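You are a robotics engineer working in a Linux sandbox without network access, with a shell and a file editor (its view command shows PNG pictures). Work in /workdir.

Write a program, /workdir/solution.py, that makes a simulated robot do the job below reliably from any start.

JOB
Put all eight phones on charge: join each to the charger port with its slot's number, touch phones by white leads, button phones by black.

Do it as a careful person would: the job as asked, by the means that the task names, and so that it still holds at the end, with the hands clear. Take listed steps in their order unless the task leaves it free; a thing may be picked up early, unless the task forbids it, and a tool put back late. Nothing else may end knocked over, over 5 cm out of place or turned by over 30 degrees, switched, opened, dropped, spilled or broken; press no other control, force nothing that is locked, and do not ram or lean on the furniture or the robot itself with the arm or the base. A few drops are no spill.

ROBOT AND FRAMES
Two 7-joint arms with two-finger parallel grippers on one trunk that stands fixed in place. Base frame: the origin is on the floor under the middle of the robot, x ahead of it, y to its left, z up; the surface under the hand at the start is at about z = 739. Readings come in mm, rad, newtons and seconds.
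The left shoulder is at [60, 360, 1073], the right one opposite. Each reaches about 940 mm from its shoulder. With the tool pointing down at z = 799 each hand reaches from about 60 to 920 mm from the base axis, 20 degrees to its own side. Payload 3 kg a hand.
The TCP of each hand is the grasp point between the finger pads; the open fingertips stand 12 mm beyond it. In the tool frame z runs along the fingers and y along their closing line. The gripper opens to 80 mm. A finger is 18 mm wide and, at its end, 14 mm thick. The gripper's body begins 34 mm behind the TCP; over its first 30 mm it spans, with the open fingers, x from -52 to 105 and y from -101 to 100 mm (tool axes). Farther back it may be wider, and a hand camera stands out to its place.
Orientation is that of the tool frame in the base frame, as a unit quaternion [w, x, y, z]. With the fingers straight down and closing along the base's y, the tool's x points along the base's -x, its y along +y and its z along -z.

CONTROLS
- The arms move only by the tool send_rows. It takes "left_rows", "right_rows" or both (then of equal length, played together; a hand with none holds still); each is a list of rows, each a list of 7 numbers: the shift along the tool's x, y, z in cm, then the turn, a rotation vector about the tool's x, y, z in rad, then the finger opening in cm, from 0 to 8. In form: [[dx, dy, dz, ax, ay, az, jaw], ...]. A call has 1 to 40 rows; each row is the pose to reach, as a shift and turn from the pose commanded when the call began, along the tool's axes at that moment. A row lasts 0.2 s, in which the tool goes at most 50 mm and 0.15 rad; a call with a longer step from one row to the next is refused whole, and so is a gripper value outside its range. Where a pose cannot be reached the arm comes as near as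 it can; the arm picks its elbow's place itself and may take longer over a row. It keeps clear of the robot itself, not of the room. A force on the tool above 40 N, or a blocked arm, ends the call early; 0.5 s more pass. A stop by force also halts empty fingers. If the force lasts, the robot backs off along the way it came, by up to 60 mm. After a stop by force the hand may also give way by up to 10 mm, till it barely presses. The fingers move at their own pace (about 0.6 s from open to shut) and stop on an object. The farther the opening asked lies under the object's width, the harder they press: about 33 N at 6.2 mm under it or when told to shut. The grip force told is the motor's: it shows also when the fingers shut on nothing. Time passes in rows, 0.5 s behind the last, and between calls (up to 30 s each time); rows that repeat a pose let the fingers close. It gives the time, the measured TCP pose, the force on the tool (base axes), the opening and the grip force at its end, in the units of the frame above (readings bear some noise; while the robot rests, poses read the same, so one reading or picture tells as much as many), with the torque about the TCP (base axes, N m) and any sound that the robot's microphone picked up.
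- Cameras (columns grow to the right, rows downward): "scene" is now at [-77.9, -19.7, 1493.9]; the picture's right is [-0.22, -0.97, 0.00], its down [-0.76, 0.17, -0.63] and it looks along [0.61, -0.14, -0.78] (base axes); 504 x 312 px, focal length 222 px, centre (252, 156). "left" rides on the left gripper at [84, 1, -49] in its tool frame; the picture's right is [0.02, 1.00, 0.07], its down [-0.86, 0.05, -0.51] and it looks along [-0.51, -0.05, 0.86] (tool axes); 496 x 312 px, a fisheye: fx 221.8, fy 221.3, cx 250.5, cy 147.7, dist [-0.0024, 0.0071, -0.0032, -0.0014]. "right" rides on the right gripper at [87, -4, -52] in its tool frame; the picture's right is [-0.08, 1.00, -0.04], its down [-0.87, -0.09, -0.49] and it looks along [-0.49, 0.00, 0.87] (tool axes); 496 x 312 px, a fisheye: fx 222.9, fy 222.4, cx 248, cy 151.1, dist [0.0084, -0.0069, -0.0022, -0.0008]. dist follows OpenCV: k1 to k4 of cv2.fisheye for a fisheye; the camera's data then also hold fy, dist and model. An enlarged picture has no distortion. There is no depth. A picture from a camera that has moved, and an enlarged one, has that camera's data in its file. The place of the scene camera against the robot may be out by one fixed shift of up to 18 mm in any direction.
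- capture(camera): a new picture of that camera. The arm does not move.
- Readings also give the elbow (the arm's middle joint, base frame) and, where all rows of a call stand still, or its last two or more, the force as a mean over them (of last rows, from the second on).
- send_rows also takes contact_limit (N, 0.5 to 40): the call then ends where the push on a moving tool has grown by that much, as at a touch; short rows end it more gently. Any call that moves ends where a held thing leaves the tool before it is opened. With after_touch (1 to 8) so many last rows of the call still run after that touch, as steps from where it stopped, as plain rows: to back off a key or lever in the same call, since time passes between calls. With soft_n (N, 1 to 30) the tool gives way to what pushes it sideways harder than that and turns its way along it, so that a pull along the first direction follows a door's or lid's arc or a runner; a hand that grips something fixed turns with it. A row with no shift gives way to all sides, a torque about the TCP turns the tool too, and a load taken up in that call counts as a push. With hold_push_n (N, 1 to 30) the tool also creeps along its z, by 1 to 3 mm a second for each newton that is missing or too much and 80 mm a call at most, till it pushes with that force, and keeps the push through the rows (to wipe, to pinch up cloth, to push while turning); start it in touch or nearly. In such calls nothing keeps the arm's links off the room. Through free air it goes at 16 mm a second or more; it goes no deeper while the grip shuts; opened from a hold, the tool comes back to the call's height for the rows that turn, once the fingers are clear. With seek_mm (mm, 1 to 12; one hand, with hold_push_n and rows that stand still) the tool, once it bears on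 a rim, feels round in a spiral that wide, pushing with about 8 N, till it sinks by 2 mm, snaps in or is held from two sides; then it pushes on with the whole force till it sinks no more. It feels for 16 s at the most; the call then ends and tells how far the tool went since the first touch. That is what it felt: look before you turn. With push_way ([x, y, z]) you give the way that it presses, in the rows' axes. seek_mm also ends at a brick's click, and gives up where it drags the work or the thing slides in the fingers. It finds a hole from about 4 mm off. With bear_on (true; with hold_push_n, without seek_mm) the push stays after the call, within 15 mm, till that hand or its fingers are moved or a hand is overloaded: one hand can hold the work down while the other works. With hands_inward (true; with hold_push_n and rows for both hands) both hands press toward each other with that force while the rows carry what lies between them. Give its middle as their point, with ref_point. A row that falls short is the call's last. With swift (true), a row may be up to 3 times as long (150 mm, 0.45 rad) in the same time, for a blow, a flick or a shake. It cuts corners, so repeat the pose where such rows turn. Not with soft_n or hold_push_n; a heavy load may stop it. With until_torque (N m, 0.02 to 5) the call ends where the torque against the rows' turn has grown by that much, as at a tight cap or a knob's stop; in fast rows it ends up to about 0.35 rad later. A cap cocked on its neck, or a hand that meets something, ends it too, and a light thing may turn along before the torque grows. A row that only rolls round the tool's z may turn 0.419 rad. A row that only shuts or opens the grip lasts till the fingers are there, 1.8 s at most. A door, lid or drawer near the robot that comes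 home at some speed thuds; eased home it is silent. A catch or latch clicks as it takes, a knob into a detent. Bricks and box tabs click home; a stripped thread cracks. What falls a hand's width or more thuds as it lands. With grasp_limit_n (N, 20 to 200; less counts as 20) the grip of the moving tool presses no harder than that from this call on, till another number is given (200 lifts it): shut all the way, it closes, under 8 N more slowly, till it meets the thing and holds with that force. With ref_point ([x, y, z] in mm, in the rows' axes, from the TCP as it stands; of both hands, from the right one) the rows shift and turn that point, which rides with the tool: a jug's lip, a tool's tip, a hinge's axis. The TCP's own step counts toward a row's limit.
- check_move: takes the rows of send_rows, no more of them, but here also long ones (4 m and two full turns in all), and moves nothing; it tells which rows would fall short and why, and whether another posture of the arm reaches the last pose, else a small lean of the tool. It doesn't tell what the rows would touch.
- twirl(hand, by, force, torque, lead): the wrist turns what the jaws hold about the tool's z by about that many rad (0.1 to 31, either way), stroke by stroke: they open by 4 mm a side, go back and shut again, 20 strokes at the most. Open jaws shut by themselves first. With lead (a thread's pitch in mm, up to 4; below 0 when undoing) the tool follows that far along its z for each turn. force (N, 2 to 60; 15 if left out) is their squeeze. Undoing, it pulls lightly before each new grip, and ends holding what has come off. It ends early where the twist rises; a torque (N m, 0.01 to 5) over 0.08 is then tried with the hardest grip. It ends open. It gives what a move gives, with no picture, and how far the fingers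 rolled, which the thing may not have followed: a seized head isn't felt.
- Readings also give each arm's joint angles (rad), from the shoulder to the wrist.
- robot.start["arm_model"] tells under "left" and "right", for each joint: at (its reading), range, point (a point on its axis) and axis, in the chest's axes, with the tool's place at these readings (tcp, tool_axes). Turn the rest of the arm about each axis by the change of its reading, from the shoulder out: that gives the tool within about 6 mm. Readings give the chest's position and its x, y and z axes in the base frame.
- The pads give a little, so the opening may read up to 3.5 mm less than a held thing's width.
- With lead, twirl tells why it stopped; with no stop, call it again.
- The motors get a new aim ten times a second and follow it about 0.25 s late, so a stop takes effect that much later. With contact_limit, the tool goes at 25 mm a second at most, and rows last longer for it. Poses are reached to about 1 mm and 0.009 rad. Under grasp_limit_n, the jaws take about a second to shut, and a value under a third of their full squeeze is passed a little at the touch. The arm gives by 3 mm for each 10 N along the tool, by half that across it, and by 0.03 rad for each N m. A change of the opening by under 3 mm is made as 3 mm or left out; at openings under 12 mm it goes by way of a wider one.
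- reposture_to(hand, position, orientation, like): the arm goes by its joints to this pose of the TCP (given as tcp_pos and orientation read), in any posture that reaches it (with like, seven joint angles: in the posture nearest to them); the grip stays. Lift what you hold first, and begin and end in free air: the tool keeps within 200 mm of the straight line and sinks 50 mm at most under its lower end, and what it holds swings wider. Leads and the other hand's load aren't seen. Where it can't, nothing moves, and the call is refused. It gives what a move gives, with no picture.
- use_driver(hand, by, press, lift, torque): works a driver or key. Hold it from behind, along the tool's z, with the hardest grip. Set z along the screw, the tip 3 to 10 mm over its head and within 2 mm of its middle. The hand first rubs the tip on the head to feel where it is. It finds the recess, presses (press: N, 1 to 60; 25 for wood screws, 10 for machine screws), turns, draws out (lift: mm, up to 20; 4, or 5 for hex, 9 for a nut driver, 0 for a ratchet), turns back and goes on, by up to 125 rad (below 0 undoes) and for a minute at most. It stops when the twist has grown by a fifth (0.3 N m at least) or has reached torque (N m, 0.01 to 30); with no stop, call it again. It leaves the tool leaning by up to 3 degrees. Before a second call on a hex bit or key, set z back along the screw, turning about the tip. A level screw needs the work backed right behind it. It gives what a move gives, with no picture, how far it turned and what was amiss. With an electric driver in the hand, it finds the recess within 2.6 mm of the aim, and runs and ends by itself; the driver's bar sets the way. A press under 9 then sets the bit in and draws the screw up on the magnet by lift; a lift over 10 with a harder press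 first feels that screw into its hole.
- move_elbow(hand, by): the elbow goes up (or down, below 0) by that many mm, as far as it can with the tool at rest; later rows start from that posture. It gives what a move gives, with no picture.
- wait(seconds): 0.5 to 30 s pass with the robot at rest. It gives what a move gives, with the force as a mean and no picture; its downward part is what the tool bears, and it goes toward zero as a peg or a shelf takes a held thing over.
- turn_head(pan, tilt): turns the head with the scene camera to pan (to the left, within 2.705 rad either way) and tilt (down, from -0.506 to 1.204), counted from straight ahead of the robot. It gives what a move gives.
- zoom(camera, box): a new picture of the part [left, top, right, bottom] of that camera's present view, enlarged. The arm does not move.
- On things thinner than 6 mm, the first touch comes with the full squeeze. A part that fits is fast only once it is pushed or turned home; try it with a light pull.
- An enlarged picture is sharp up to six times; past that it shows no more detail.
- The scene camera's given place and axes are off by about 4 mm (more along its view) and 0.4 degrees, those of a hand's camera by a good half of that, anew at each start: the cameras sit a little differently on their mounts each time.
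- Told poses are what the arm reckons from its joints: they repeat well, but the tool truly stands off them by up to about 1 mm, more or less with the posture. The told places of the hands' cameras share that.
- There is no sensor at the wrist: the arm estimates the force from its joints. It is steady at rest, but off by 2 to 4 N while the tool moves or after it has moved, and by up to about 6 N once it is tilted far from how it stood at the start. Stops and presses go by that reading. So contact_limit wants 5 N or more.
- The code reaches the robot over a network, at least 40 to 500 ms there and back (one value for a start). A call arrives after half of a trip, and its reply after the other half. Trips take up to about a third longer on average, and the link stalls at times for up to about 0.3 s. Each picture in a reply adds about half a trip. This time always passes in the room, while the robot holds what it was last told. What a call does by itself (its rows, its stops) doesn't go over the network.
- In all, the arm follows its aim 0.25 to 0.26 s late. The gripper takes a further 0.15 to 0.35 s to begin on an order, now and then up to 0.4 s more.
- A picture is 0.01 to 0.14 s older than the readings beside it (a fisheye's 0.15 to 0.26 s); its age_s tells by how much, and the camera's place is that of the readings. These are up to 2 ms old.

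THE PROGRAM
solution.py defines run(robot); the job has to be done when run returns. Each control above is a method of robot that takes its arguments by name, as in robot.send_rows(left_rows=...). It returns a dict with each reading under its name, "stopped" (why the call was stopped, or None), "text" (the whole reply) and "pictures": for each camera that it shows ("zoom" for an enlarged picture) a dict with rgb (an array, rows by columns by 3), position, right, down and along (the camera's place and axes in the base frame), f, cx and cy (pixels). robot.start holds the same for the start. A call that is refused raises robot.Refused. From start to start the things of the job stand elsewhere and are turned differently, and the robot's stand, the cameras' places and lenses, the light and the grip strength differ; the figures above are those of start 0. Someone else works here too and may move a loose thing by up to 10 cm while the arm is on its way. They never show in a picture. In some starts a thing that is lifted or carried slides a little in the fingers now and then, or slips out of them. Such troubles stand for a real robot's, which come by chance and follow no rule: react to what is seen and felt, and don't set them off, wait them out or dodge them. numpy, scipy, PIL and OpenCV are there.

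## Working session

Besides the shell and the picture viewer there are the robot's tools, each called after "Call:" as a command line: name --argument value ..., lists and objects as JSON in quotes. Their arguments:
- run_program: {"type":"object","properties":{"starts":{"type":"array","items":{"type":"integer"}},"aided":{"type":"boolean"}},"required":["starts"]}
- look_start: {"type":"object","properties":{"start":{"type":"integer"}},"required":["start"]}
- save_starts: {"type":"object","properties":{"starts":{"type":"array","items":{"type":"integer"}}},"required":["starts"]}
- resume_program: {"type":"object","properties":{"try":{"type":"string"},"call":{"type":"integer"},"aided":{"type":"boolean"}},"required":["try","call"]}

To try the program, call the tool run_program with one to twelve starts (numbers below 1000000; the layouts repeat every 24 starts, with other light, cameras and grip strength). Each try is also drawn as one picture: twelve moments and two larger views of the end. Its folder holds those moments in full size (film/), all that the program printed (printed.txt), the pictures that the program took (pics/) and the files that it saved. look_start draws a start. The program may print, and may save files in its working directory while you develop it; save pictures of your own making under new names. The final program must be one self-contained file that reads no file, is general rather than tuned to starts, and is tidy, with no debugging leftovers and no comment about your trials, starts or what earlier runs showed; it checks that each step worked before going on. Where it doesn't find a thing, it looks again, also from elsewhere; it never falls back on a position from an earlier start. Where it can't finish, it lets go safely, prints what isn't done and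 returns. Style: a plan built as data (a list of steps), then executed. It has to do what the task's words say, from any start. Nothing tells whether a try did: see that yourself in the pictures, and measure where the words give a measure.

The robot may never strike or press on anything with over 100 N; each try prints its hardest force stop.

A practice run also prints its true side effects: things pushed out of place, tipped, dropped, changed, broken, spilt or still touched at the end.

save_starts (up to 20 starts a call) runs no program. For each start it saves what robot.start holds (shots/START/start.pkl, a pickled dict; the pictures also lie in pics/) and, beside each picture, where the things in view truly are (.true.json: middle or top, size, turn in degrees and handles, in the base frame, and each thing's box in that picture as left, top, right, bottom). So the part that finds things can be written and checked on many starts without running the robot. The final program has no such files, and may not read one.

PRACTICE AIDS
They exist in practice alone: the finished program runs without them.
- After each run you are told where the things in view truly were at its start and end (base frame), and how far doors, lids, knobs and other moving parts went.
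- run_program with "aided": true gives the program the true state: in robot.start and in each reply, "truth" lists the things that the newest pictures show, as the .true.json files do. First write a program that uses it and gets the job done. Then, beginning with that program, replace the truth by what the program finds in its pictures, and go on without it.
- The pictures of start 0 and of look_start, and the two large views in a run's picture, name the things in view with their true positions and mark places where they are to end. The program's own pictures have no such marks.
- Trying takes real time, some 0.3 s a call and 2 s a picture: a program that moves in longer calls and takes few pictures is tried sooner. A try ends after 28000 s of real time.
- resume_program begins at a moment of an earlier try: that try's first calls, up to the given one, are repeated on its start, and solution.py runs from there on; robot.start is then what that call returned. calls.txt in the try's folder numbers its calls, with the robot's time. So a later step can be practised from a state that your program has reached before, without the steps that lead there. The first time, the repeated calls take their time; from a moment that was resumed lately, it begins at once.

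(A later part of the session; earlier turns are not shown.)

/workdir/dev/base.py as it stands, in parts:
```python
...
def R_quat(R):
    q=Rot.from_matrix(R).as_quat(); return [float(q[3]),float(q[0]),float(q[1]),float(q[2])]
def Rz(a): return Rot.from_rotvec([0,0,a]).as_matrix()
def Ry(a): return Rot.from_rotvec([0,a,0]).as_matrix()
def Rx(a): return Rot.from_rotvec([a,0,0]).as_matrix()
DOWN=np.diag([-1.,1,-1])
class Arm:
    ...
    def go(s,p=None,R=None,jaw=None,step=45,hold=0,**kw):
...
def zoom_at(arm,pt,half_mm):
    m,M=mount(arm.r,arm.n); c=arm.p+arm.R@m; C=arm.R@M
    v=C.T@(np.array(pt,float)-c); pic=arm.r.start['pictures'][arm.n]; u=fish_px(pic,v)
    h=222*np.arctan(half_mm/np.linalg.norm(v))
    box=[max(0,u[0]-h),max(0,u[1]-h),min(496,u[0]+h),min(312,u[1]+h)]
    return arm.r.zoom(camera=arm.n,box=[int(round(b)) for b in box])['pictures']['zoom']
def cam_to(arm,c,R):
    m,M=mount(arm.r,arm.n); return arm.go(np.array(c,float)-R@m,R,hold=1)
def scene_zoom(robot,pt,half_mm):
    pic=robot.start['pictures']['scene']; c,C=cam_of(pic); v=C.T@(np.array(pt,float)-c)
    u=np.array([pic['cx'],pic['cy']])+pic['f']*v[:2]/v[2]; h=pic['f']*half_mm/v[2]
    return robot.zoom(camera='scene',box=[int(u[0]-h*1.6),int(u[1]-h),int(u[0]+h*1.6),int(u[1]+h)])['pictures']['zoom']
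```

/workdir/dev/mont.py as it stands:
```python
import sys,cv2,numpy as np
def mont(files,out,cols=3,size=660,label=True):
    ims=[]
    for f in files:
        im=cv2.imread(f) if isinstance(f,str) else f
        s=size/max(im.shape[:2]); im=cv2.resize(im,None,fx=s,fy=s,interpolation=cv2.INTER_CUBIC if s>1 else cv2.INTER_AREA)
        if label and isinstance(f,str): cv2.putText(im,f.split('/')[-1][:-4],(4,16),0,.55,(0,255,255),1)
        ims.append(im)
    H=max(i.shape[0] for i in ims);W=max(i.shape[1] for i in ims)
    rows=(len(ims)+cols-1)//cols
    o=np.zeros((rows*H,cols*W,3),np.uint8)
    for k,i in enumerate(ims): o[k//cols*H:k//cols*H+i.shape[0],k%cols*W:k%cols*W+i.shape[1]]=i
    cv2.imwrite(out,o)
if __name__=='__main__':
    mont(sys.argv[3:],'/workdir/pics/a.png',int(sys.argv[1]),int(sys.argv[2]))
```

```bash
cd /workdir; cat >> dev/base.py <<'EOF'
def show(tag,o,n):
    print(tag,o['clock'],o[n+'_tcp_pos'],'F',o[n+'_contact_force'],'T',o[n+'_ft_torque'],'w',o[n+'_grip_width'],o[n+'_finger_force'],o['stopped'])
def lean(yaw,pitch): return Rz(yaw)@Ry(pitch)@DOWN
def plugs(o,near,r=60):
    return [(t['name'],t['centre'],t.get('yaw'),t.get('tilt')) for t in o['truth'] if 'plug' in t['name'] and np.linalg.norm(np.array(t['centre'])-near)<r]
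EOF
cat dev/base.py - > solution.py <<'EOF'
import sys
def run(robot):
    L,R=Arm(robot,'left'),Arm(robot,'right')
    V=Ry(0.5)@DOWN
    o=L.go([400,200,1100])
    c=np.array([541,-467,739.]); al=np.radians(96); a=np.array([np.cos(al),np.sin(al),0])
    G=lean(al-np.pi,np.pi/4); p=c+a*(11.5-17)
    R.go([500,-500,1050],G,jaw=30)
    show('above',R.go(p+[0,0,120],G),'right')
    show('near',R.go(p+[0,0,25],G,step=20,hold=2),'right')
    zoom_at(R,R.p,45)
    for h in [18,16,15,14,13,12,11]:
        o=R.go(p+[0,0,h],G,step=2,hold=2); show('h%d'%h,o,'right')
        if o['right_contact_force'][2]>5: break
    R.go(p+[0,0,h+2.5],G)
    show('shut',R.go(jaw=0,hold=3),'right')
    zoom_at(R,R.p,45)
    o=R.go(p+[0,-20,150],step=20); show('lift',o,'right')
    scene_zoom(robot,[500,-400,780],200)
    sy=np.radians(-6.5); I=lean(sy,-np.pi/4); X=np.array([np.cos(sy),np.sin(sy),0])
    o=R.go([400,-450,900],I,step=20); show('turn',o,'right')
    port=np.array([460.1,-201.5,768])
    o=R.go(port-X*9.5+[0,0,100],I,step=20)
    o=R.go(port-X*9.5+[0,0,26+25],I,step=20,hold=2); show('hover',o,'right')
    scene_zoom(robot,[500,-300,780],200)
    zoom_at(R,R.p+[8,0,-25],40)
    o=cam_to(L,[490,30,860],Rz(sy)@Rx(-1.2)@Rz(np.pi/2*-1)@V); print(o['text'])
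    zoom_at(L,R.p+[8,0,0],130)
    o=R.go(port-X*9.5+[0,0,26+4],I,step=5,hold=2); show('hover',o,'right')
    zoom_at(L,R.p+[8,0,-15],30)
    zoom_at(R,R.p+[8,0,-15],30)
    print(plugs(R.go(),R.p))
EOF
python3 - <<'EOF'
exec(open('/workdir/dev/base.py').read())
V=Ry(0.5)@DOWN
for s in (1,-1):
  M=Rx(-1.2)@Rz(s*np.pi/2)@V
  print(M.round(2), M@np.array([-85,0,50]), M@np.array([-137,0,0]))
EOF
```

```text
[[-0.   -1.   -0.  ]
 [ 0.13  0.   -0.99]
 [ 0.99 -0.    0.13]] [ 1.12406175e-14 -6.05350225e+01 -7.78492842e+01] [ 2.66961588e-14 -1.76516957e+01 -1.35858079e+02]
[[-0.    1.   -0.  ]
 [ 0.76  0.   -0.64]
 [-0.64 -0.   -0.76]] [ 1.12406175e-14 -9.72224703e+01  1.65163941e+01] [ 2.66961588e-14 -1.04783380e+02  8.82578232e+01]
```

```bash
cd /workdir; sed -i 's/\[490,30,860\]/[500,120,860]/' solution.py; cat > dev/last.sh <<'EOF'
#!/bin/bash
cd /workdir; d=$(ls -d runs/* | tail -1); python3 dev/mont.py ${1:-3} ${2:-500} $(ls $d/pics/*zoom.png | tail -${3:-12})
EOF
chmod +x dev/last.sh
```

```text
(no output)
```

Call:
run_program --starts '[0]' --aided true

```text
start 0: the program ran to its end; ended at 41 s after 25 calls; force stops 0; side effects: ch lead3 a is still touched; picture: runs/005_start0/film.png
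truly, at the start (base frame, mm): charging lead middle [549.0, 139.0, 741.0]; charger plug middle [525.0, 31.0, 744.0], turned 178.0 degrees; phone plug middle [567.0, 31.0, 743.0], turned 178.0 degrees; charging lead middle [744.0, 25.0, 741.0]; charging lead middle [480.0, -530.0, 742.0]; charger plug middle [473.0, -418.0, 744.0], turned -2.0 degrees; phone plug middle [511.0, -426.0, 743.0], turned -5.0 degrees; charging lead middle [573.0, -573.0, 741.0]; charger plug middle [541.0, -467.0, 744.0], turned 6.0 degrees; phone plug middle [583.0, -464.0, 743.0], turned 6.0 degrees; charging lead middle [382.0, 99.0, 742.0]; charger plug middle [357.0, -9.0, 744.0], turned 178.0 degrees; phone plug middle [399.0, -13.0, 744.0], turned 178.0 degrees; charging lead middle [344.0, 8.0, 741.0]; charger plug middle [359.0, -102.0, 744.0], turned -161.0 degrees; phone plug middle [399.0, -91.0, 744.0], turned -161.0 degrees
truly, at the end (base frame, mm): charging lead middle [549.0, 139.0, 741.0]; charger plug middle [525.0, 31.0, 744.0], turned 178.0 degrees; phone plug middle [567.0, 31.0, 743.0], turned 178.0 degrees; charging lead middle [744.0, 25.0, 741.0]; charging lead middle [480.0, -530.0, 742.0]; charger plug middle [473.0, -418.0, 744.0], turned -2.0 degrees; charging lead middle [471.0, -329.0, 785.0]; charger plug middle [462.0, -202.0, 792.0], turned 83.0 degrees; charging lead middle [382.0, 99.0, 742.0]; charger plug middle [357.0, -9.0, 744.0], turned 178.0 degrees; phone plug middle [399.0, -13.0, 744.0], turned 178.0 degrees; charging lead middle [344.0, 8.0, 741.0]; charger plug middle [359.0, -102.0, 744.0], turned -161.0 degrees; phone plug middle [399.0, -91.0, 744.0], turned -161.0 degrees; charging lead middle [337.0, -476.0, 741.0]; charger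 plug middle [307.0, -369.0, 744.0], turned 5.0 degrees
above 6.5 [541.5, -472.8, 859.4] F [-1.1, -0.3, 2.1] T [-0.19, -0.07, -0.03] w 30.1 0.0 None
near 8.7 [541.6, -472.6, 763.8] F [0.1, 0.4, 1.9] T [-0.19, -0.13, 0.26] w 30.1 0.0 None
h18 11.2 [542.0, -472.6, 757.2] F [0.2, 0.5, 2.2] T [-0.19, 0.0, 0.35] w 30.1 0.0 None
h16 12.6 [541.7, -472.5, 755.0] F [0.0, 0.6, 2.7] T [-0.2, -0.09, 0.35] w 30.1 0.1 None
h15 14.1 [541.7, -472.5, 754.6] F [-0.3, 0.9, 4.6] T [-0.19, -0.14, 0.36] w 30.1 0.0 None
h14 15.5 [541.8, -472.5, 754.6] F [-0.7, 1.4, 6.2] T [-0.2, -0.17, 0.36] w 30.1 0.1 None
shut 18.7 [542.0, -472.6, 755.2] F [-0.3, 0.2, 2.0] T [-0.13, -0.06, 0.24] w 15.2 33.2 None
lift 21.4 [541.7, -492.9, 888.7] F [0.5, -0.2, -0.2] T [0.22, 0.11, 0.19] w 15.2 32.9 None
turn 26.0 [400.3, -450.4, 900.3] F [2.0, -0.2, 0.4] T [0.16, 0.17, 0.16] w 15.2 33.0 None
hover 31.4 [450.9, -200.9, 818.7] F [3.0, -0.9, 1.0] T [-0.04, 0.54, 0.07] w 15.2 33.1 None
clock: 35.9
left_tcp_pos: [487.3, 25.6, 875.4]
left_orientation: [0.231, 0.701, 0.624, -0.257]
left_contact_force: [-0.7, -0.2, -1.4]
left_ft_torque: [-0.05, 0.22, 0.17]
left_grip_width: 80.1
left_finger_force: 0.1
left_joint angles: [1.194, 0.354, -0.653, 2.3, 1.454, 0.824, -2.292]
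left_elbow: [169.9, 219.9, 1347.0]
right_tcp_pos: [450.9, -201.0, 818.8]
right_orientation: [0.384, 0.051, 0.922, -0.021]
right_contact_force: [2.5, -0.9, 0.1]
right_ft_torque: [0.03, 0.51, 0.14]
right_grip_width: 15.2
right_finger_force: 33.0
right_joint angles: [-1.103, -1.063, 2.061, 2.532, 2.702, 0.227, -1.244]
right_elbow: [-8.1, -63.9, 1192.9]
left joints allow a turn about the tool's z of: [1.222, -4.363]
chest position: [-0.1, -0.2, 1073.2]
chest axes: [[1.0, 0.0, 0.0], [0.0, 1.0, 0.0], [0.0, 0.0, 1.0]]
head pan, tilt: [-0.225, 0.888]
hover 38.6 [451.3, -200.8, 798.1] F [1.9, -1.0, 1.6] T [0.05, 0.23, 0.26] w 15.2 32.9 None
[('charger plug', [462.0, -202.0, 792.0], 83.0, 1)]
```

```bash
cd /workdir; dev/last.sh 4 480
```

```text
(no output)
```

View /workdir/pics/a.png

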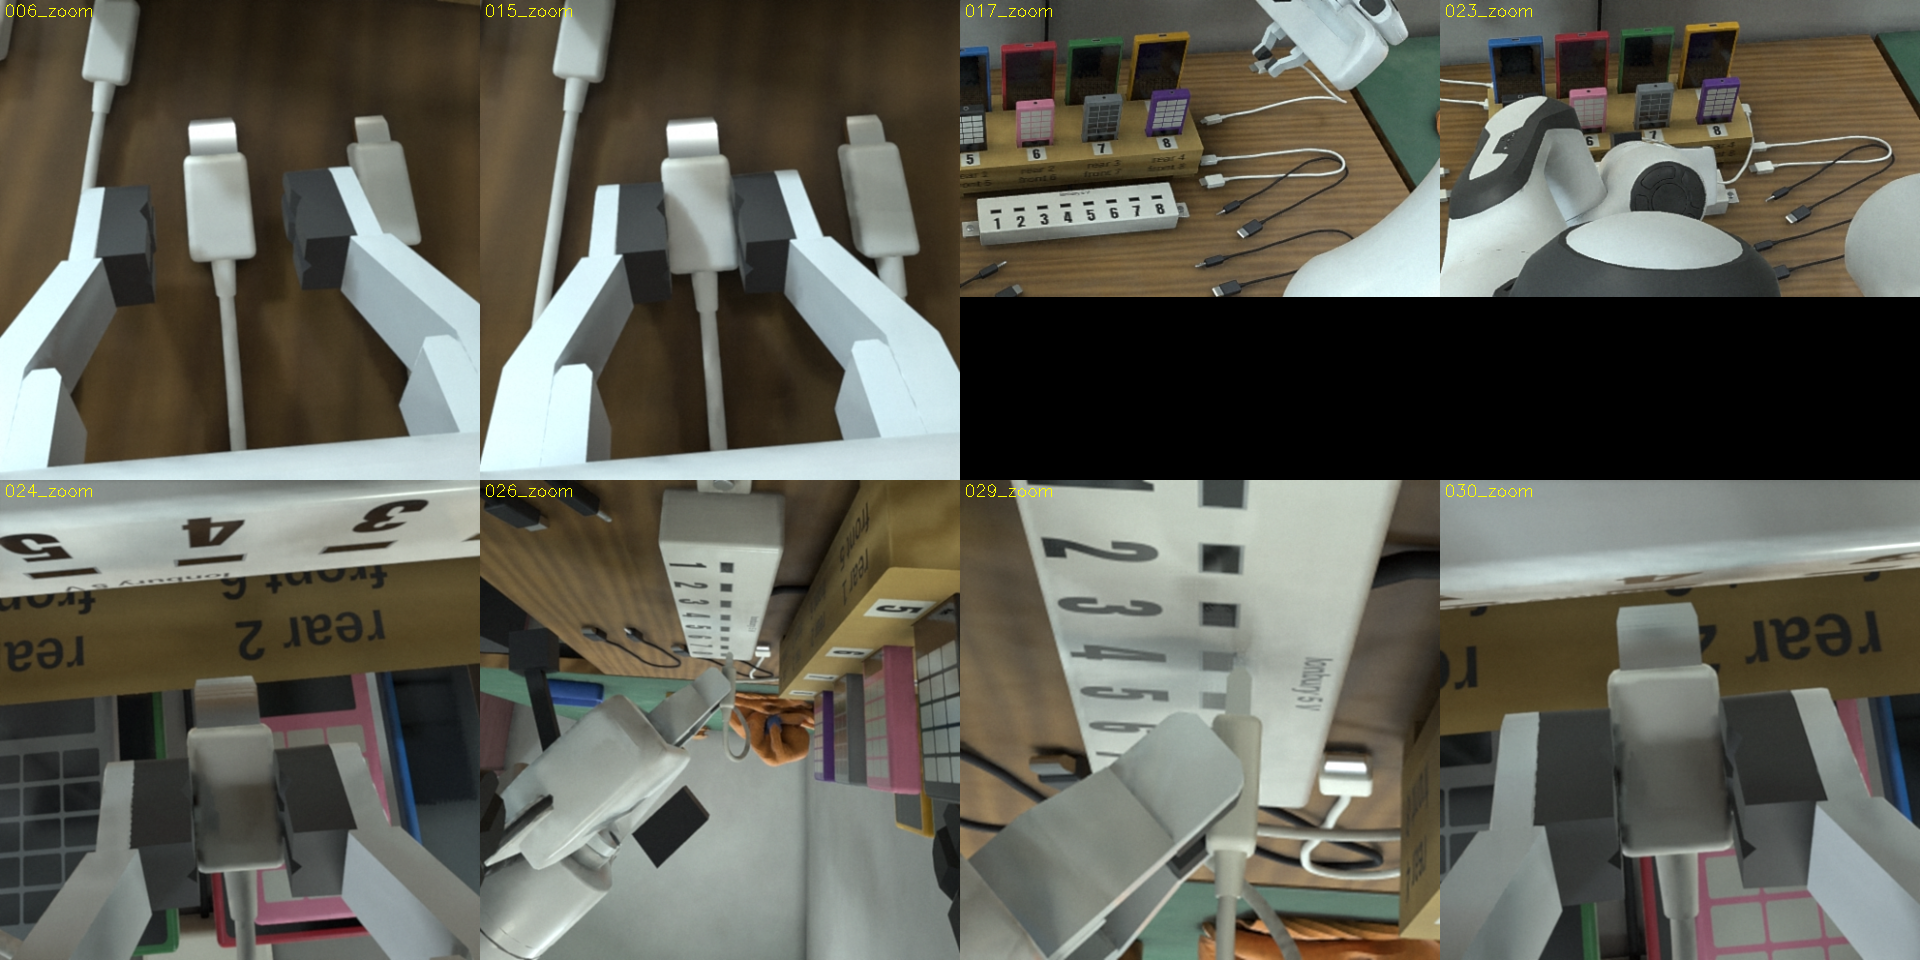

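```bash
cd /workdir; cat >> dev/base.py <<'EOF'
def fix_start(robot):
    for c in ('left','right','scene'):
        if c not in robot.start['pictures']: robot.start['pictures'][c]=robot.capture(camera=c)['pictures'][c]
EOF
cat dev/base.py - > solution.py <<'EOF'
def run(robot):
    fix_start(robot)
    L,R=Arm(robot,'left'),Arm(robot,'right')
    p=R.p.copy()
    for h in [2,4,5,6,7,8,9,10,11,12,13,14,15,16,17,18,19,20]:
        o=R.go(p-[0,0,h],step=1,hold=1); show('h%d'%h,o,'right'); print('   ',plugs(o,R.p),[l for l in o['text'].split('\n') if not l.startswith(('left','right','clock','chest','head'))])
        if o['right_contact_force'][2]>28: break
    zoom_at(L,R.p+[8,0,-15],30)
    zoom_at(R,R.p+[8,0,-15],30)
    o=R.go(np.array(o['right_tcp_pos']),step=2,hold=1); show('relax',o,'right')
    o=R.go(jaw=20,hold=3); show('open',o,'right');print('   ',plugs(o,R.p))
    zoom_at(R,R.p+[8,0,-15],30)
    o=R.go(R.p+[-30,3,10],step=10); print('   ',plugs(o,R.p))
    zoom_at(L,[460,-202,790],30)
    o=R.go(R.p+[-30,3,250],step=30)
    zoom_at(L,[460,-202,820],130)
    o=R.go([450,-450,1100],DOWN); print(o['text'])
    scene_zoom(robot,[500,-300,780],150)
EOF
```

```text
(no output)
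```

Call:
resume_program --try "005_start0" --call 25 --aided true

```text
start 0: the program ran to its end; ended at 79 s after 32 calls; force stops 0; side effects: none; picture: runs/006_start0/film.png
truly, at the start (base frame, mm): charging lead middle [549.0, 139.0, 741.0]; charger plug middle [525.0, 31.0, 744.0], turned 178.0 degrees; phone plug middle [567.0, 31.0, 743.0], turned 178.0 degrees; charging lead middle [744.0, 25.0, 741.0]; charging lead middle [480.0, -530.0, 742.0]; charger plug middle [473.0, -418.0, 744.0], turned -2.0 degrees; phone plug middle [511.0, -426.0, 743.0], turned -5.0 degrees; charging lead middle [573.0, -573.0, 741.0]; charger plug middle [541.0, -467.0, 744.0], turned 6.0 degrees; phone plug middle [583.0, -464.0, 743.0], turned 6.0 degrees; charging lead middle [382.0, 99.0, 742.0]; charger plug middle [357.0, -9.0, 744.0], turned 178.0 degrees; phone plug middle [399.0, -13.0, 744.0], turned 178.0 degrees; charging lead middle [344.0, 8.0, 741.0]; charger plug middle [359.0, -102.0, 744.0], turned -161.0 degrees; phone plug middle [399.0, -91.0, 744.0], turned -161.0 degrees
truly, at the end (base frame, mm): charging lead middle [549.0, 139.0, 741.0]; charger plug middle [525.0, 31.0, 744.0], turned 178.0 degrees; phone plug middle [567.0, 31.0, 743.0], turned 178.0 degrees; charging lead middle [744.0, 25.0, 741.0]; charger plug middle [682.0, -67.0, 744.0], turned 157.0 degrees; phone plug middle [722.0, -83.0, 743.0], turned 157.0 degrees; charging lead middle [480.0, -530.0, 742.0]; charger plug middle [473.0, -418.0, 744.0], turned -2.0 degrees; phone plug middle [511.0, -426.0, 743.0], turned -5.0 degrees; charging lead middle [467.0, -346.0, 761.0]; charger plug middle [478.0, -210.0, 777.0], turned 36.0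 degrees; phone plug middle [582.0, -434.0, 744.0], turned -109.0 degrees; charging lead middle [382.0, 99.0, 742.0]; charger plug middle [357.0, -9.0, 744.0], turned 178.0 degrees; phone plug middle [399.0, -13.0, 744.0], turned 178.0 degrees; charging lead middle [344.0, 8.0, 741.0]
[-0.03, 0.19, 0.22] w 15.0 0.1 None
    [('charger plug', [478.0, -210.0, 777.0], 36.0, 87)] []
h13 56.3 [451.0, -200.8, 785.1] F [1.6, 0.2, 1.8] T [0.07, 0.22, 0.22] w 15.0 0.0 None
    [('charger plug', [478.0, -210.0, 777.0], 36.0, 87)] []
h14 57.5 [451.0, -200.6, 784.3] F [1.7, 0.7, 3.4] T [0.04, 0.23, 0.23] w 14.7 0.1 None
    [('charger plug', [478.0, -210.0, 777.0], 36.0, 87)] []
h15 58.7 [451.0, -200.6, 784.3] F [2.1, 1.0, 5.4] T [0.03, 0.22, 0.25] w 14.7 0.1 None
    [('charger plug', [478.0, -210.0, 777.0], 36.0, 87)] []
h16 59.9 [450.9, -200.6, 784.3] F [2.4, 1.3, 8.6] T [0.02, 0.2, 0.22] w 14.7 0.0 None
    [('charger plug', [478.0, -210.0, 777.0], 36.0, 87)] []
h17 61.2 [451.0, -200.6, 784.3] F [3.1, 1.5, 11.5] T [-0.02, 0.16, 0.3] w 14.7 0.0 None
    [('charger plug', [478.0, -210.0, 777.0], 36.0, 87)] []
h18 62.4 [451.0, -200.6, 784.3] F [2.9, 1.6, 14.7] T [-0.02, 0.19, 0.3] w 14.7 0.1 None
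    [('charger plug', [478.0, -210.0, 777.0], 36.0, 87)] []
h19 63.6 [451.0, -200.6, 784.3] F [3.1, 2.0, 17.8] T [-0.02, 0.15, 0.32] w 14.7 0.1 None
    [('charger plug', [478.0, -210.0, 777.0], 36.0, 87)] []
h20 64.9 [451.0, -200.6, 784.3] F [3.5, 2.4, 20.9] T [0.01, 0.16, 0.32] w 14.7 0.1 None
    [('charger plug', [478.0, -210.0, 777.0], 36.0, 87)] []
relax 67.7 [451.0, -200.6, 784.3] F [1.4, 0.1, 2.6] T [0.03, 0.23, 0.25] w 15.0 0.0 None
open 69.7 [451.1, -200.6, 784.3] F [1.3, -0.1, 2.4] T [0.04, 0.18, 0.27] w 19.8 0.1 None
    [('charger plug', [478.0, -210.0, 777.0], 36.0, 87)]
    []
clock: 78.5
left_tcp_pos: [487.1, 25.9, 875.3]
left_orientation: [0.23, 0.701, 0.625, -0.257]
left_contact_force: [-0.1, -1.7, -1.3]
left_ft_torque: [0.14, 0.42, -0.04]
left_grip_width: 80.1
left_finger_force: 0.0
left_joint angles: [1.192, 0.353, -0.653, 2.3, 1.452, 0.822, -2.29]
left_elbow: [170.2, 219.9, 1346.8]
right_tcp_pos: [411.0, -272.8, 1061.2]
right_orientation: [0.27, 0.035, 0.962, -0.013]
right_contact_force: [0.7, 0.0, 0.1]
right_ft_torque: [-0.04, 0.23, 0.09]
right_grip_width: 19.8
right_finger_force: 0.0
right_joint angles: [0.126, -0.372, 0.284, 2.463, 2.857, -0.569, -2.447]
right_elbow: [15.9, -342.0, 1395.9]
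right hand out of reach, approached as far as the arm can: row 2 (row 2: joint 5, 6 at its end (1 is at the shoulder); short by 7.0 mm and 0.017 rad)
right joints allow a turn about the tool's z of: [4.363, -1.222]
chest position: [-0.1, -0.2, 1073.2]
chest axes: [[1.0, 0.0, 0.0], [0.0, 1.0, 0.0], [0.0, 0.0, 1.0]]
head pan, tilt: [-0.225, 0.888]
```

```bash
cd /workdir; dev/last.sh 3 480
```

```text
(no output)
```

View /workdir/pics/a.png

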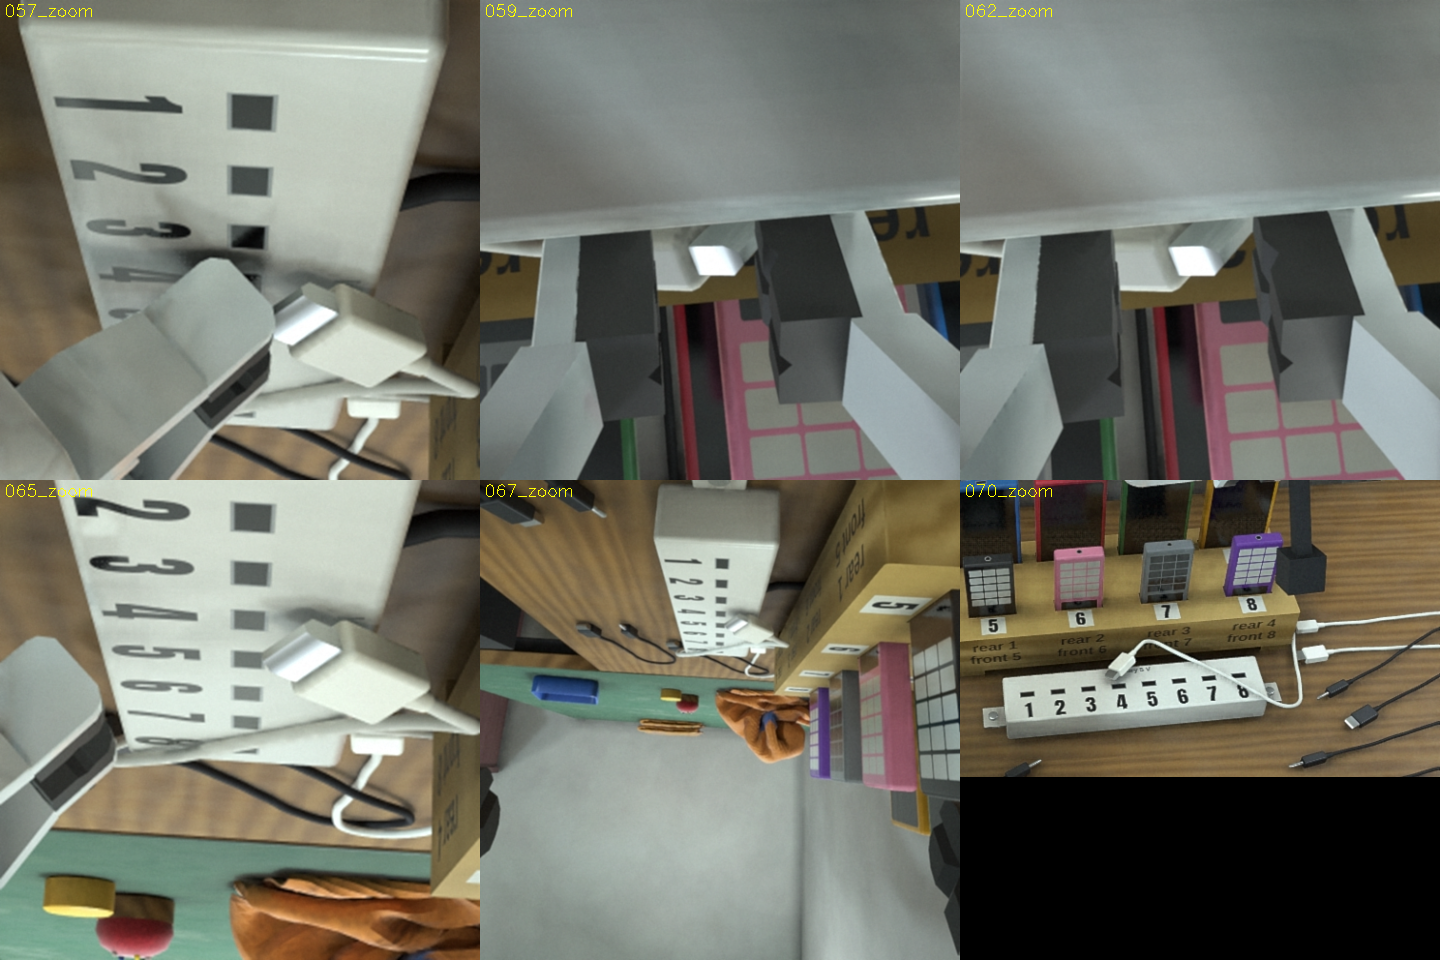

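```bash
cd /workdir; sed -i 's/    p=R.p.copy()/    p=R.p.copy(); R.jaw=0/; s/\[2,4,5,6,7,8,9,10,11,12,13,14,15,16,17,18,19,20\]/[2,3,4,5,6,7,8,10,12,14,16,18,20]/' solution.py; sed -i "s/    o=R.go(\[450,-450,1100\],DOWN); print(o\['text'\])/    o=robot.reposture_to(hand='right',position=[450,-450,1100],orientation=R_quat(DOWN),like=[0,-.3,0,2.3,0,1.1,0]); print(o['clock'],o['right_joint angles'])/" solution.py
```

```text
(no output)
```

Call:
resume_program --try "005_start0" --call 25 --aided true

```text
start 0: the program ran to its end; ended at 71 s after 24 calls; force stops 0; side effects: none; picture: runs/007_start0/film.png
truly, at the start (base frame, mm): charging lead middle [549.0, 139.0, 741.0]; charger plug middle [525.0, 31.0, 744.0], turned 178.0 degrees; phone plug middle [567.0, 31.0, 743.0], turned 178.0 degrees; charging lead middle [744.0, 25.0, 741.0]; charging lead middle [480.0, -530.0, 742.0]; charger plug middle [473.0, -418.0, 744.0], turned -2.0 degrees; phone plug middle [511.0, -426.0, 743.0], turned -5.0 degrees; charging lead middle [573.0, -573.0, 741.0]; charger plug middle [541.0, -467.0, 744.0], turned 6.0 degrees; phone plug middle [583.0, -464.0, 743.0], turned 6.0 degrees; charging lead middle [382.0, 99.0, 742.0]; charger plug middle [357.0, -9.0, 744.0], turned 178.0 degrees; phone plug middle [399.0, -13.0, 744.0], turned 178.0 degrees; charging lead middle [344.0, 8.0, 741.0]; charger plug middle [359.0, -102.0, 744.0], turned -161.0 degrees; phone plug middle [399.0, -91.0, 744.0], turned -161.0 degrees
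truly, at the end (base frame, mm): charging lead middle [549.0, 139.0, 741.0]; charger plug middle [525.0, 31.0, 744.0], turned 178.0 degrees; phone plug middle [567.0, 31.0, 743.0], turned 178.0 degrees; charging lead middle [744.0, 25.0, 741.0]; charger plug middle [682.0, -67.0, 744.0], turned 157.0 degrees; phone plug middle [722.0, -83.0, 743.0], turned 157.0 degrees; charging lead middle [480.0, -530.0, 742.0]; charger plug middle [473.0, -418.0, 744.0], turned -2.0 degrees; phone plug middle [511.0, -426.0, 743.0], turned -5.0 degrees; charging lead middle [467.0, -346.0, 761.0]; charger plug middle [477.0, -209.0, 777.0], turned 37.0 degrees; phone plug middle [582.0, -434.0, 744.0], turned -109.0 degrees; charging lead middle [382.0, 99.0, 742.0]; charger plug middle [357.0, -9.0, 744.0], turned 178.0 degrees; phone plug middle [399.0, -13.0, 744.0], turned 178.0 degrees; charging lead middle [344.0, 8.0, 741.0]
h2 43.3 [451.0, -200.9, 796.5] F [1.7, -0.9, 1.9] T [-0.01, 0.3, 0.26] w 15.2 32.7 None
    [('charger plug', [462.0, -202.0, 791.0], 83.0, 1)] []
h3 44.6 [451.1, -200.9, 795.5] F [1.8, -0.7, 1.8] T [-0.01, 0.31, 0.21] w 15.2 33.2 None
    [('charger plug', [462.0, -202.0, 790.0], 83.0, 1)] []
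h4 45.8 [451.1, -200.8, 795.3] F [2.2, -0.4, 4.6] T [0.02, 0.27, 0.25] w 15.2 33.2 None
    [('charger plug', [462.0, -202.0, 790.0], 83.0, 1)] []
h5 47.1 [451.1, -200.8, 795.3] F [2.2, -0.3, 8.6] T [0.04, 0.3, 0.24] w 15.2 32.8 None
    [('charger plug', [462.0, -202.0, 790.0], 83.0, 1)] []
h6 48.3 [451.1, -200.8, 795.3] F [2.7, 0.2, 11.1] T [0.02, 0.24, 0.25] w 15.2 34.1 None
    [('charger plug', [462.0, -202.0, 790.0], 83.0, 1)] []
h7 49.5 [451.0, -200.8, 795.3] F [3.0, 0.5, 14.1] T [0.01, 0.21, 0.22] w 15.2 33.1 None
    [('charger plug', [462.0, -202.0, 790.0], 83.0, 1)] []
h8 50.7 [451.0, -200.8, 795.2] F [3.4, 0.8, 17.2] T [-0.02, 0.17, 0.24] w 15.2 33.1 None
    [('charger plug', [462.0, -202.0, 790.0], 83.0, 1)] []
h10 52.2 [450.9, -200.8, 795.2] F [4.0, 1.6, 23.2] T [-0.03, 0.1, 0.24] w 15.2 32.9 None
    [('charger plug', [462.0, -202.0, 790.0], 83.0, 1)] []
h12 53.6 [450.7, -200.7, 795.1] F [5.3, 3.8, 27.7] T [-0.03, -0.02, 0.18] w 15.2 32.8 None
    [('charger plug', [462.0, -202.0, 790.0], 83.0, 1)] []
h14 55.0 [450.4, -200.6, 794.8] F [4.8, 4.8, 34.2] T [-0.05, -0.07, 0.26] w 15.2 33.3 None
    [('charger plug', [462.0, -202.0, 790.0], 83.0, 1)] []
relax 58.2 [450.0, -200.7, 795.0] F [1.9, -0.5, 1.7] T [-0.03, 0.3, 0.2] w 15.2 33.0 None
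open 60.4 [450.0, -200.6, 795.0] F [1.8, -0.4, 1.5] T [-0.03, 0.32, 0.2] w 20.0 0.0 None
    [('charger plug', [474.0, -208.0, 778.0], 34.0, 75)]
    []
70.4 [-0.098, -0.48, -0.119, 2.475, -0.056, 1.145, -0.176]
```

```bash
cd /workdir; dev/last.sh 3 480
```

```text
(no output)
```

View /workdir/pics/a.png

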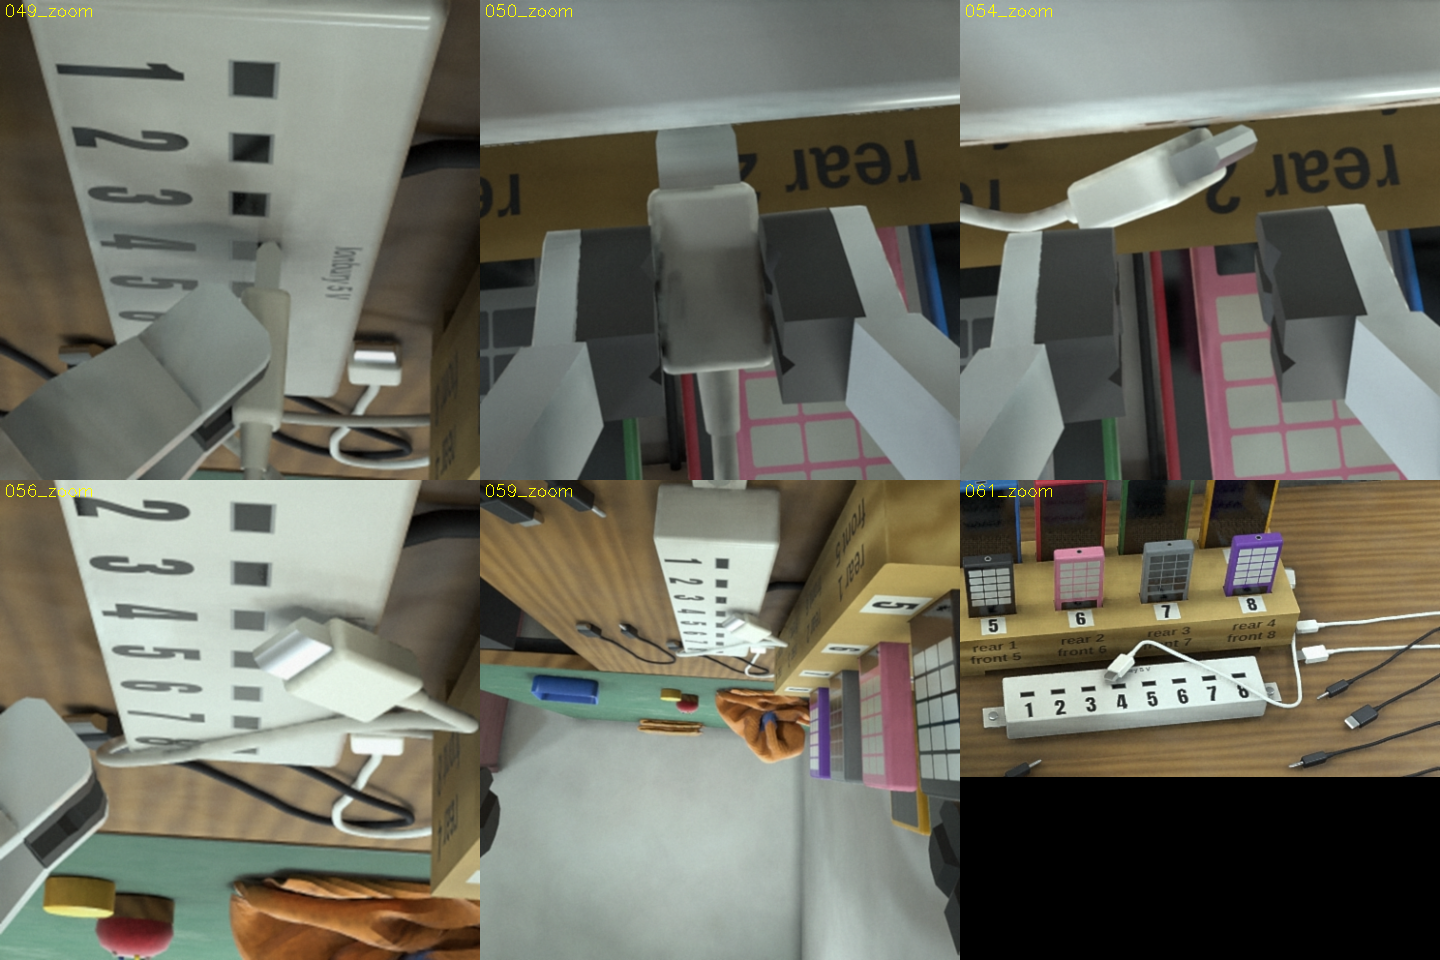

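```bash
cd /workdir; cat dev/base.py - > solution.py <<'EOF'
def extra(o): return [l for l in o['text'].split('\n') if not l.startswith(('left','right','clock','chest','head'))]
def run(robot):
    fix_start(robot)
    L,R=Arm(robot,'left'),Arm(robot,'right')
    p=R.p.copy(); R.jaw=0
    sy=np.radians(-6.5); X=np.array([np.cos(sy),np.sin(sy),0]);Y=np.cross([0,0,1],X)
    for dx,dy in [(-.5,0),(-1,0),(-1.5,0),(-2,0),(-3,0),(-3.5,0),(-4,0),(-4.5,0),(-5,0),(-2.5,1),(-2.5,2),(-2.5,3),(-2.5,-1),(-2.5,-2)]:
        q=p+X*dx+Y*dy
        R.go(q-[0,0,1],step=2)
        o=R.go(q-[0,0,6],step=1,hold=1); show('d %.1f %.1f'%(dx,dy),o,'right')
        o=R.go(q-[0,0,1],step=2); print('    up',o['right_tcp_pos'][2],o['right_contact_force'][2])
    p=p-2.5*X
    for h in [1,4,6,7,8,9,10,11,12,13,14,15,16,17,18,20,22]:
        o=R.go(p-[0,0,h],step=1,hold=1); show('h%d'%h,o,'right'); print('   ',plugs(o,R.p),extra(o))
        if o['right_contact_force'][2]>28: break
    zoom_at(L,R.p+[8,0,-15],30)
    zoom_at(R,R.p+[8,0,-15],30)
    o=R.go(np.array(o['right_tcp_pos']),step=2,hold=1); show('relax',o,'right')
    p=R.p
    for h in [1,2]:
        o=R.go(p+[0,0,h],step=1,hold=1); show('pull%d'%h,o,'right')
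    R.go(p-[0,0,3]);R.go(p)
    o=R.go(jaw=20,hold=3); show('open',o,'right');print('   ',plugs(o,R.p))
    zoom_at(R,R.p+[8,0,-15],30)
    o=R.go(R.p+[-30,3,10],step=10); print('   ',plugs(o,R.p))
    zoom_at(L,[460,-202,790],30)
    o=R.go(R.p+[-30,3,250],step=30)
    zoom_at(L,[460,-202,820],130)
    o=robot.reposture_to(hand='right',position=[450,-550,1100],orientation=R_quat(DOWN),like=[0,-.3,0,2.3,0,1.1,0]); print(o['clock'],o['right_joint angles'])
    scene_zoom(robot,[500,-300,780],150)
EOF
```

```text
(no output)
```

Call:
resume_program --try "005_start0" --call 25 --aided true

```text
start 0: the program ran to its end; ended at 150 s after 77 calls; force stops 0; side effects: none; picture: runs/008_start0/film.png
truly, at the start (base frame, mm): charging lead middle [549.0, 139.0, 741.0]; charger plug middle [525.0, 31.0, 744.0], turned 178.0 degrees; phone plug middle [567.0, 31.0, 743.0], turned 178.0 degrees; charging lead middle [744.0, 25.0, 741.0]; charging lead middle [480.0, -530.0, 742.0]; charger plug middle [473.0, -418.0, 744.0], turned -2.0 degrees; phone plug middle [511.0, -426.0, 743.0], turned -5.0 degrees; charging lead middle [573.0, -573.0, 741.0]; charger plug middle [541.0, -467.0, 744.0], turned 6.0 degrees; phone plug middle [583.0, -464.0, 743.0], turned 6.0 degrees; charging lead middle [382.0, 99.0, 742.0]; charger plug middle [357.0, -9.0, 744.0], turned 178.0 degrees; phone plug middle [399.0, -13.0, 744.0], turned 178.0 degrees; charging lead middle [344.0, 8.0, 741.0]; charger plug middle [359.0, -102.0, 744.0], turned -161.0 degrees; phone plug middle [399.0, -91.0, 744.0], turned -161.0 degrees
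truly, at the end (base frame, mm): charging lead middle [549.0, 139.0, 741.0]; charger plug middle [525.0, 31.0, 744.0], turned 178.0 degrees; phone plug middle [567.0, 31.0, 743.0], turned 178.0 degrees; charging lead middle [744.0, 25.0, 741.0]; charger plug middle [682.0, -67.0, 744.0], turned 157.0 degrees; phone plug middle [722.0, -83.0, 743.0], turned 157.0 degrees; charging lead middle [480.0, -530.0, 742.0]; charger plug middle [473.0, -418.0, 744.0], turned -2.0 degrees; phone plug middle [511.0, -426.0, 743.0], turned -5.0 degrees; charging lead middle [469.0, -329.0, 780.0]; charger plug middle [458.0, -202.0, 781.0], turned 83.0 degrees; phone plug middle [582.0, -435.0, 744.0], turned -106.0 degrees; charging lead middle [382.0, 99.0, 742.0]; charger plug middle [357.0, -9.0, 744.0], turned 178.0 degrees; phone plug middle [399.0, -13.0, 744.0], turned 178.0 degrees; charging lead middle [344.0, 8.0, 741.0]
0, 1)] []
h8 115.3 [447.4, -200.9, 792.4] F [0.4, -0.1, 6.9] T [-0.12, -0.02, 0.04] w 15.2 32.4 None
    [('charger plug', [458.0, -202.0, 787.0], 83.0, 1)] []
h9 116.5 [447.6, -201.0, 791.3] F [1.2, 1.6, 8.6] T [0.0, 0.1, 0.13] w 15.2 32.9 None
    [('charger plug', [458.0, -202.0, 786.0], 83.0, 1)] []
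h10 117.7 [447.5, -200.9, 791.0] F [0.8, 0.0, 10.1] T [-0.02, 0.09, 0.09] w 15.2 33.4 None
    [('charger plug', [458.0, -202.0, 786.0], 83.0, 1)] []
h11 118.9 [447.2, -200.6, 790.2] F [1.3, -0.1, 11.6] T [-0.03, 0.13, 0.18] w 15.2 33.3 None
    [('charger plug', [458.0, -202.0, 785.0], 83.0, 1)] []
h12 120.1 [447.2, -200.7, 789.9] F [2.2, 1.7, 13.2] T [0.0, 0.17, 0.14] w 15.2 33.4 None
    [('charger plug', [458.0, -202.0, 785.0], 83.0, 1)] []
h13 121.3 [447.3, -200.4, 788.0] F [1.4, -0.2, 10.8] T [-0.11, 0.26, 0.13] w 15.2 32.5 None
    [('charger plug', [458.0, -202.0, 783.0], 83.0, 1)] []
h14 122.6 [447.3, -200.5, 786.9] F [2.2, 1.3, 10.6] T [0.0, 0.29, 0.15] w 15.2 32.5 None
    [('charger plug', [458.0, -202.0, 781.0], 83.0, 1)] ['heard: snap']
h15 123.8 [447.2, -200.8, 786.0] F [1.8, 1.5, 11.4] T [-0.1, 0.25, 0.21] w 15.2 33.2 None
    [('charger plug', [458.0, -202.0, 781.0], 83.0, 1)] []
h16 125.0 [447.2, -200.8, 786.0] F [1.9, 1.9, 13.7] T [-0.07, 0.22, 0.2] w 15.2 33.4 None
    [('charger plug', [458.0, -202.0, 781.0], 83.0, 1)] []
h17 126.2 [447.2, -200.7, 785.9] F [2.1, 2.2, 16.4] T [-0.1, 0.19, 0.2] w 15.2 33.1 None
    [('charger plug', [458.0, -202.0, 781.0], 83.0, 1)] []
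h18 127.5 [447.1, -200.7, 785.9] F [2.4, 2.7, 19.4] T [-0.1, 0.15, 0.19] w 15.2 32.3 None
    [('charger plug', [458.0, -202.0, 781.0], 83.0, 1)] []
h20 128.9 [447.0, -200.7, 785.8] F [2.8, 3.5, 25.1] T [-0.14, 0.02, 0.21] w 15.2 32.9 None
    [('charger plug', [458.0, -202.0, 781.0], 83.0, 0)] []
h22 130.3 [446.9, -200.6, 785.7] F [3.3, 4.3, 31.0] T [-0.12, 0.02, 0.17] w 15.2 33.4 None
    [('charger plug', [458.0, -202.0, 781.0], 83.0, 0)] []
relax 133.3 [447.2, -200.7, 785.9] F [4.5, 0.3, 1.9] T [-0.1, 0.27, 0.14] w 15.2 33.0 None
pull1 134.5 [447.2, -200.7, 786.0] F [4.3, -0.2, -1.0] T [-0.09, 0.33, 0.13] w 15.2 33.3 None
pull2 135.7 [447.3, -200.7, 786.0] F [4.1, -0.6, -4.0] T [-0.08, 0.34, 0.12] w 15.2 33.6 None
open 139.8 [446.1, -200.4, 785.9] F [1.9, 0.6, 1.4] T [0.0, 0.28, 0.11] w 20.0 0.1 None
    [('charger plug', [458.0, -202.0, 781.0], 83.0, 1)]
    [('charger plug', [458.0, -202.0, 781.0], 83.0, 1)]
149.8 [-0.07, -0.396, -0.351, 2.384, -0.147, 1.133, -0.335]
```

```bash
cd /workdir; dev/last.sh 3 480; sed 's/ T \[[^]]*\]//; s/None//' $(ls -d runs/* | tail -1)/printed.txt | paste - - | head -32
```

```text
d -0.5 0.0 45.1 [450.1, -200.5, 795.3] F [2.7, 0.5, 10.8] w 15.2 33.2 	    up 797.2 0.2
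d -1.0 0.0 49.8 [449.7, -200.1, 795.2] F [2.4, 1.7, 9.4] w 15.2 33.0 	    up 797.2 -0.6
d -1.5 0.0 54.5 [448.3, -200.4, 793.6] F [0.5, 1.0, 3.7] w 15.2 32.7 	    up 796.7 -0.6
d -2.0 0.0 59.2 [447.9, -200.8, 793.3] F [1.3, 0.6, 3.7] w 15.2 33.0 	    up 796.9 -0.6
d -3.0 0.0 64.0 [447.9, -200.9, 792.9] F [1.0, 1.9, 3.5] w 15.2 33.9 	    up 796.7 0.1
d -3.5 0.0 68.6 [447.4, -200.3, 793.1] F [4.4, 0.9, 4.4] w 15.2 33.0 	    up 797.0 -0.4
d -4.0 0.0 73.3 [447.0, -200.3, 792.8] F [3.8, 0.4, 4.5] w 15.2 33.3 	    up 797.4 -0.3
d -4.5 0.0 78.0 [446.3, -200.4, 792.9] F [4.4, -0.8, 4.0] w 15.2 32.9 	    up 797.3 -0.9
d -5.0 0.0 82.7 [445.7, -200.7, 793.2] F [4.4, -0.5, 3.1] w 15.2 32.8 	    up 796.6 -0.8
d -2.5 1.0 87.6 [447.0, -200.1, 793.1] F [-0.9, -0.2, 3.8] w 15.2 33.2 	    up 797.0 0.1
d -2.5 2.0 92.2 [447.5, -198.2, 795.0] F [0.6, 0.9, 10.0] w 15.2 32.1 	    up 797.2 -0.7
d -2.5 3.0 97.0 [447.7, -197.4, 794.9] F [0.6, 1.0, 10.0] w 15.2 33.9 	    up 797.1 0.4
d -2.5 -1.0 101.8 [447.4, -201.3, 793.4] F [0.6, 1.8, 4.1] w 15.2 33.6 	    up 797.0 -1.3
d -2.5 -2.0 106.5 [447.3, -201.9, 794.6] F [2.2, 2.9, 8.9] w 15.2 33.2 	    up 796.6 -0.7
h1 109.5 [447.6, -200.6, 796.7] F [0.7, -0.2, -1.0] w 15.2 33.0 	    [('charger plug', [459.0, -202.0, 791.0], 83.0, 1)] []
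h4 111.4 [447.6, -200.6, 794.6] F [-0.1, 0.1, 0.8] w 15.2 33.1 	    [('charger plug', [459.0, -202.0, 789.0], 83.0, 1)] []
h6 112.8 [447.4, -200.9, 793.3] F [0.6, 0.7, 3.2] w 15.2 33.0 	    [('charger plug', [459.0, -202.0, 788.0], 83.0, 1)] []
h7 114.0 [447.4, -201.0, 792.5] F [0.9, 1.4, 5.4] w 15.2 33.7 	    [('charger plug', [458.0, -202.0, 787.0], 83.0, 1)] []
h8 115.3 [447.4, -200.9, 792.4] F [0.4, -0.1, 6.9] w 15.2 32.4 	    [('charger plug', [458.0, -202.0, 787.0], 83.0, 1)] []
h9 116.5 [447.6, -201.0, 791.3] F [1.2, 1.6, 8.6] w 15.2 32.9 	    [('charger plug', [458.0, -202.0, 786.0], 83.0, 1)] []
h10 117.7 [447.5, -200.9, 791.0] F [0.8, 0.0, 10.1] w 15.2 33.4 	    [('charger plug', [458.0, -202.0, 786.0], 83.0, 1)] []
h11 118.9 [447.2, -200.6, 790.2] F [1.3, -0.1, 11.6] w 15.2 33.3 	    [('charger plug', [458.0, -202.0, 785.0], 83.0, 1)] []
h12 120.1 [447.2, -200.7, 789.9] F [2.2, 1.7, 13.2] w 15.2 33.4 	    [('charger plug', [458.0, -202.0, 785.0], 83.0, 1)] []
h13 121.3 [447.3, -200.4, 788.0] F [1.4, -0.2, 10.8] w 15.2 32.5 	    [('charger plug', [458.0, -202.0, 783.0], 83.0, 1)] []
h14 122.6 [447.3, -200.5, 786.9] F [2.2, 1.3, 10.6] w 15.2 32.5 	    [('charger plug', [458.0, -202.0, 781.0], 83.0, 1)] ['heard: snap']
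h15 123.8 [447.2, -200.8, 786.0] F [1.8, 1.5, 11.4] w 15.2 33.2 	    [('charger plug', [458.0, -202.0, 781.0], 83.0, 1)] []
h16 125.0 [447.2, -200.8, 786.0] F [1.9, 1.9, 13.7] w 15.2 33.4 	    [('charger plug', [458.0, -202.0, 781.0], 83.0, 1)] []
h17 126.2 [447.2, -200.7, 785.9] F [2.1, 2.2, 16.4] w 15.2 33.1 	    [('charger plug', [458.0, -202.0, 781.0], 83.0, 1)] []
h18 127.5 [447.1, -200.7, 785.9] F [2.4, 2.7, 19.4] w 15.2 32.3 	    [('charger plug', [458.0, -202.0, 781.0], 83.0, 1)] []
h20 128.9 [447.0, -200.7, 785.8] F [2.8, 3.5, 25.1] w 15.2 32.9 	    [('charger plug', [458.0, -202.0, 781.0], 83.0, 0)] []
h22 130.3 [446.9, -200.6, 785.7] F [3.3, 4.3, 31.0] w 15.2 33.4 	    [('charger plug', [458.0, -202.0, 781.0], 83.0, 0)] []
relax 133.3 [447.2, -200.7, 785.9] F [4.5, 0.3, 1.9] w 15.2 33.0 	pull1 134.5 [447.2, -200.7, 786.0] F [4.3, -0.2, -1.0] w 15.2 33.3 
```

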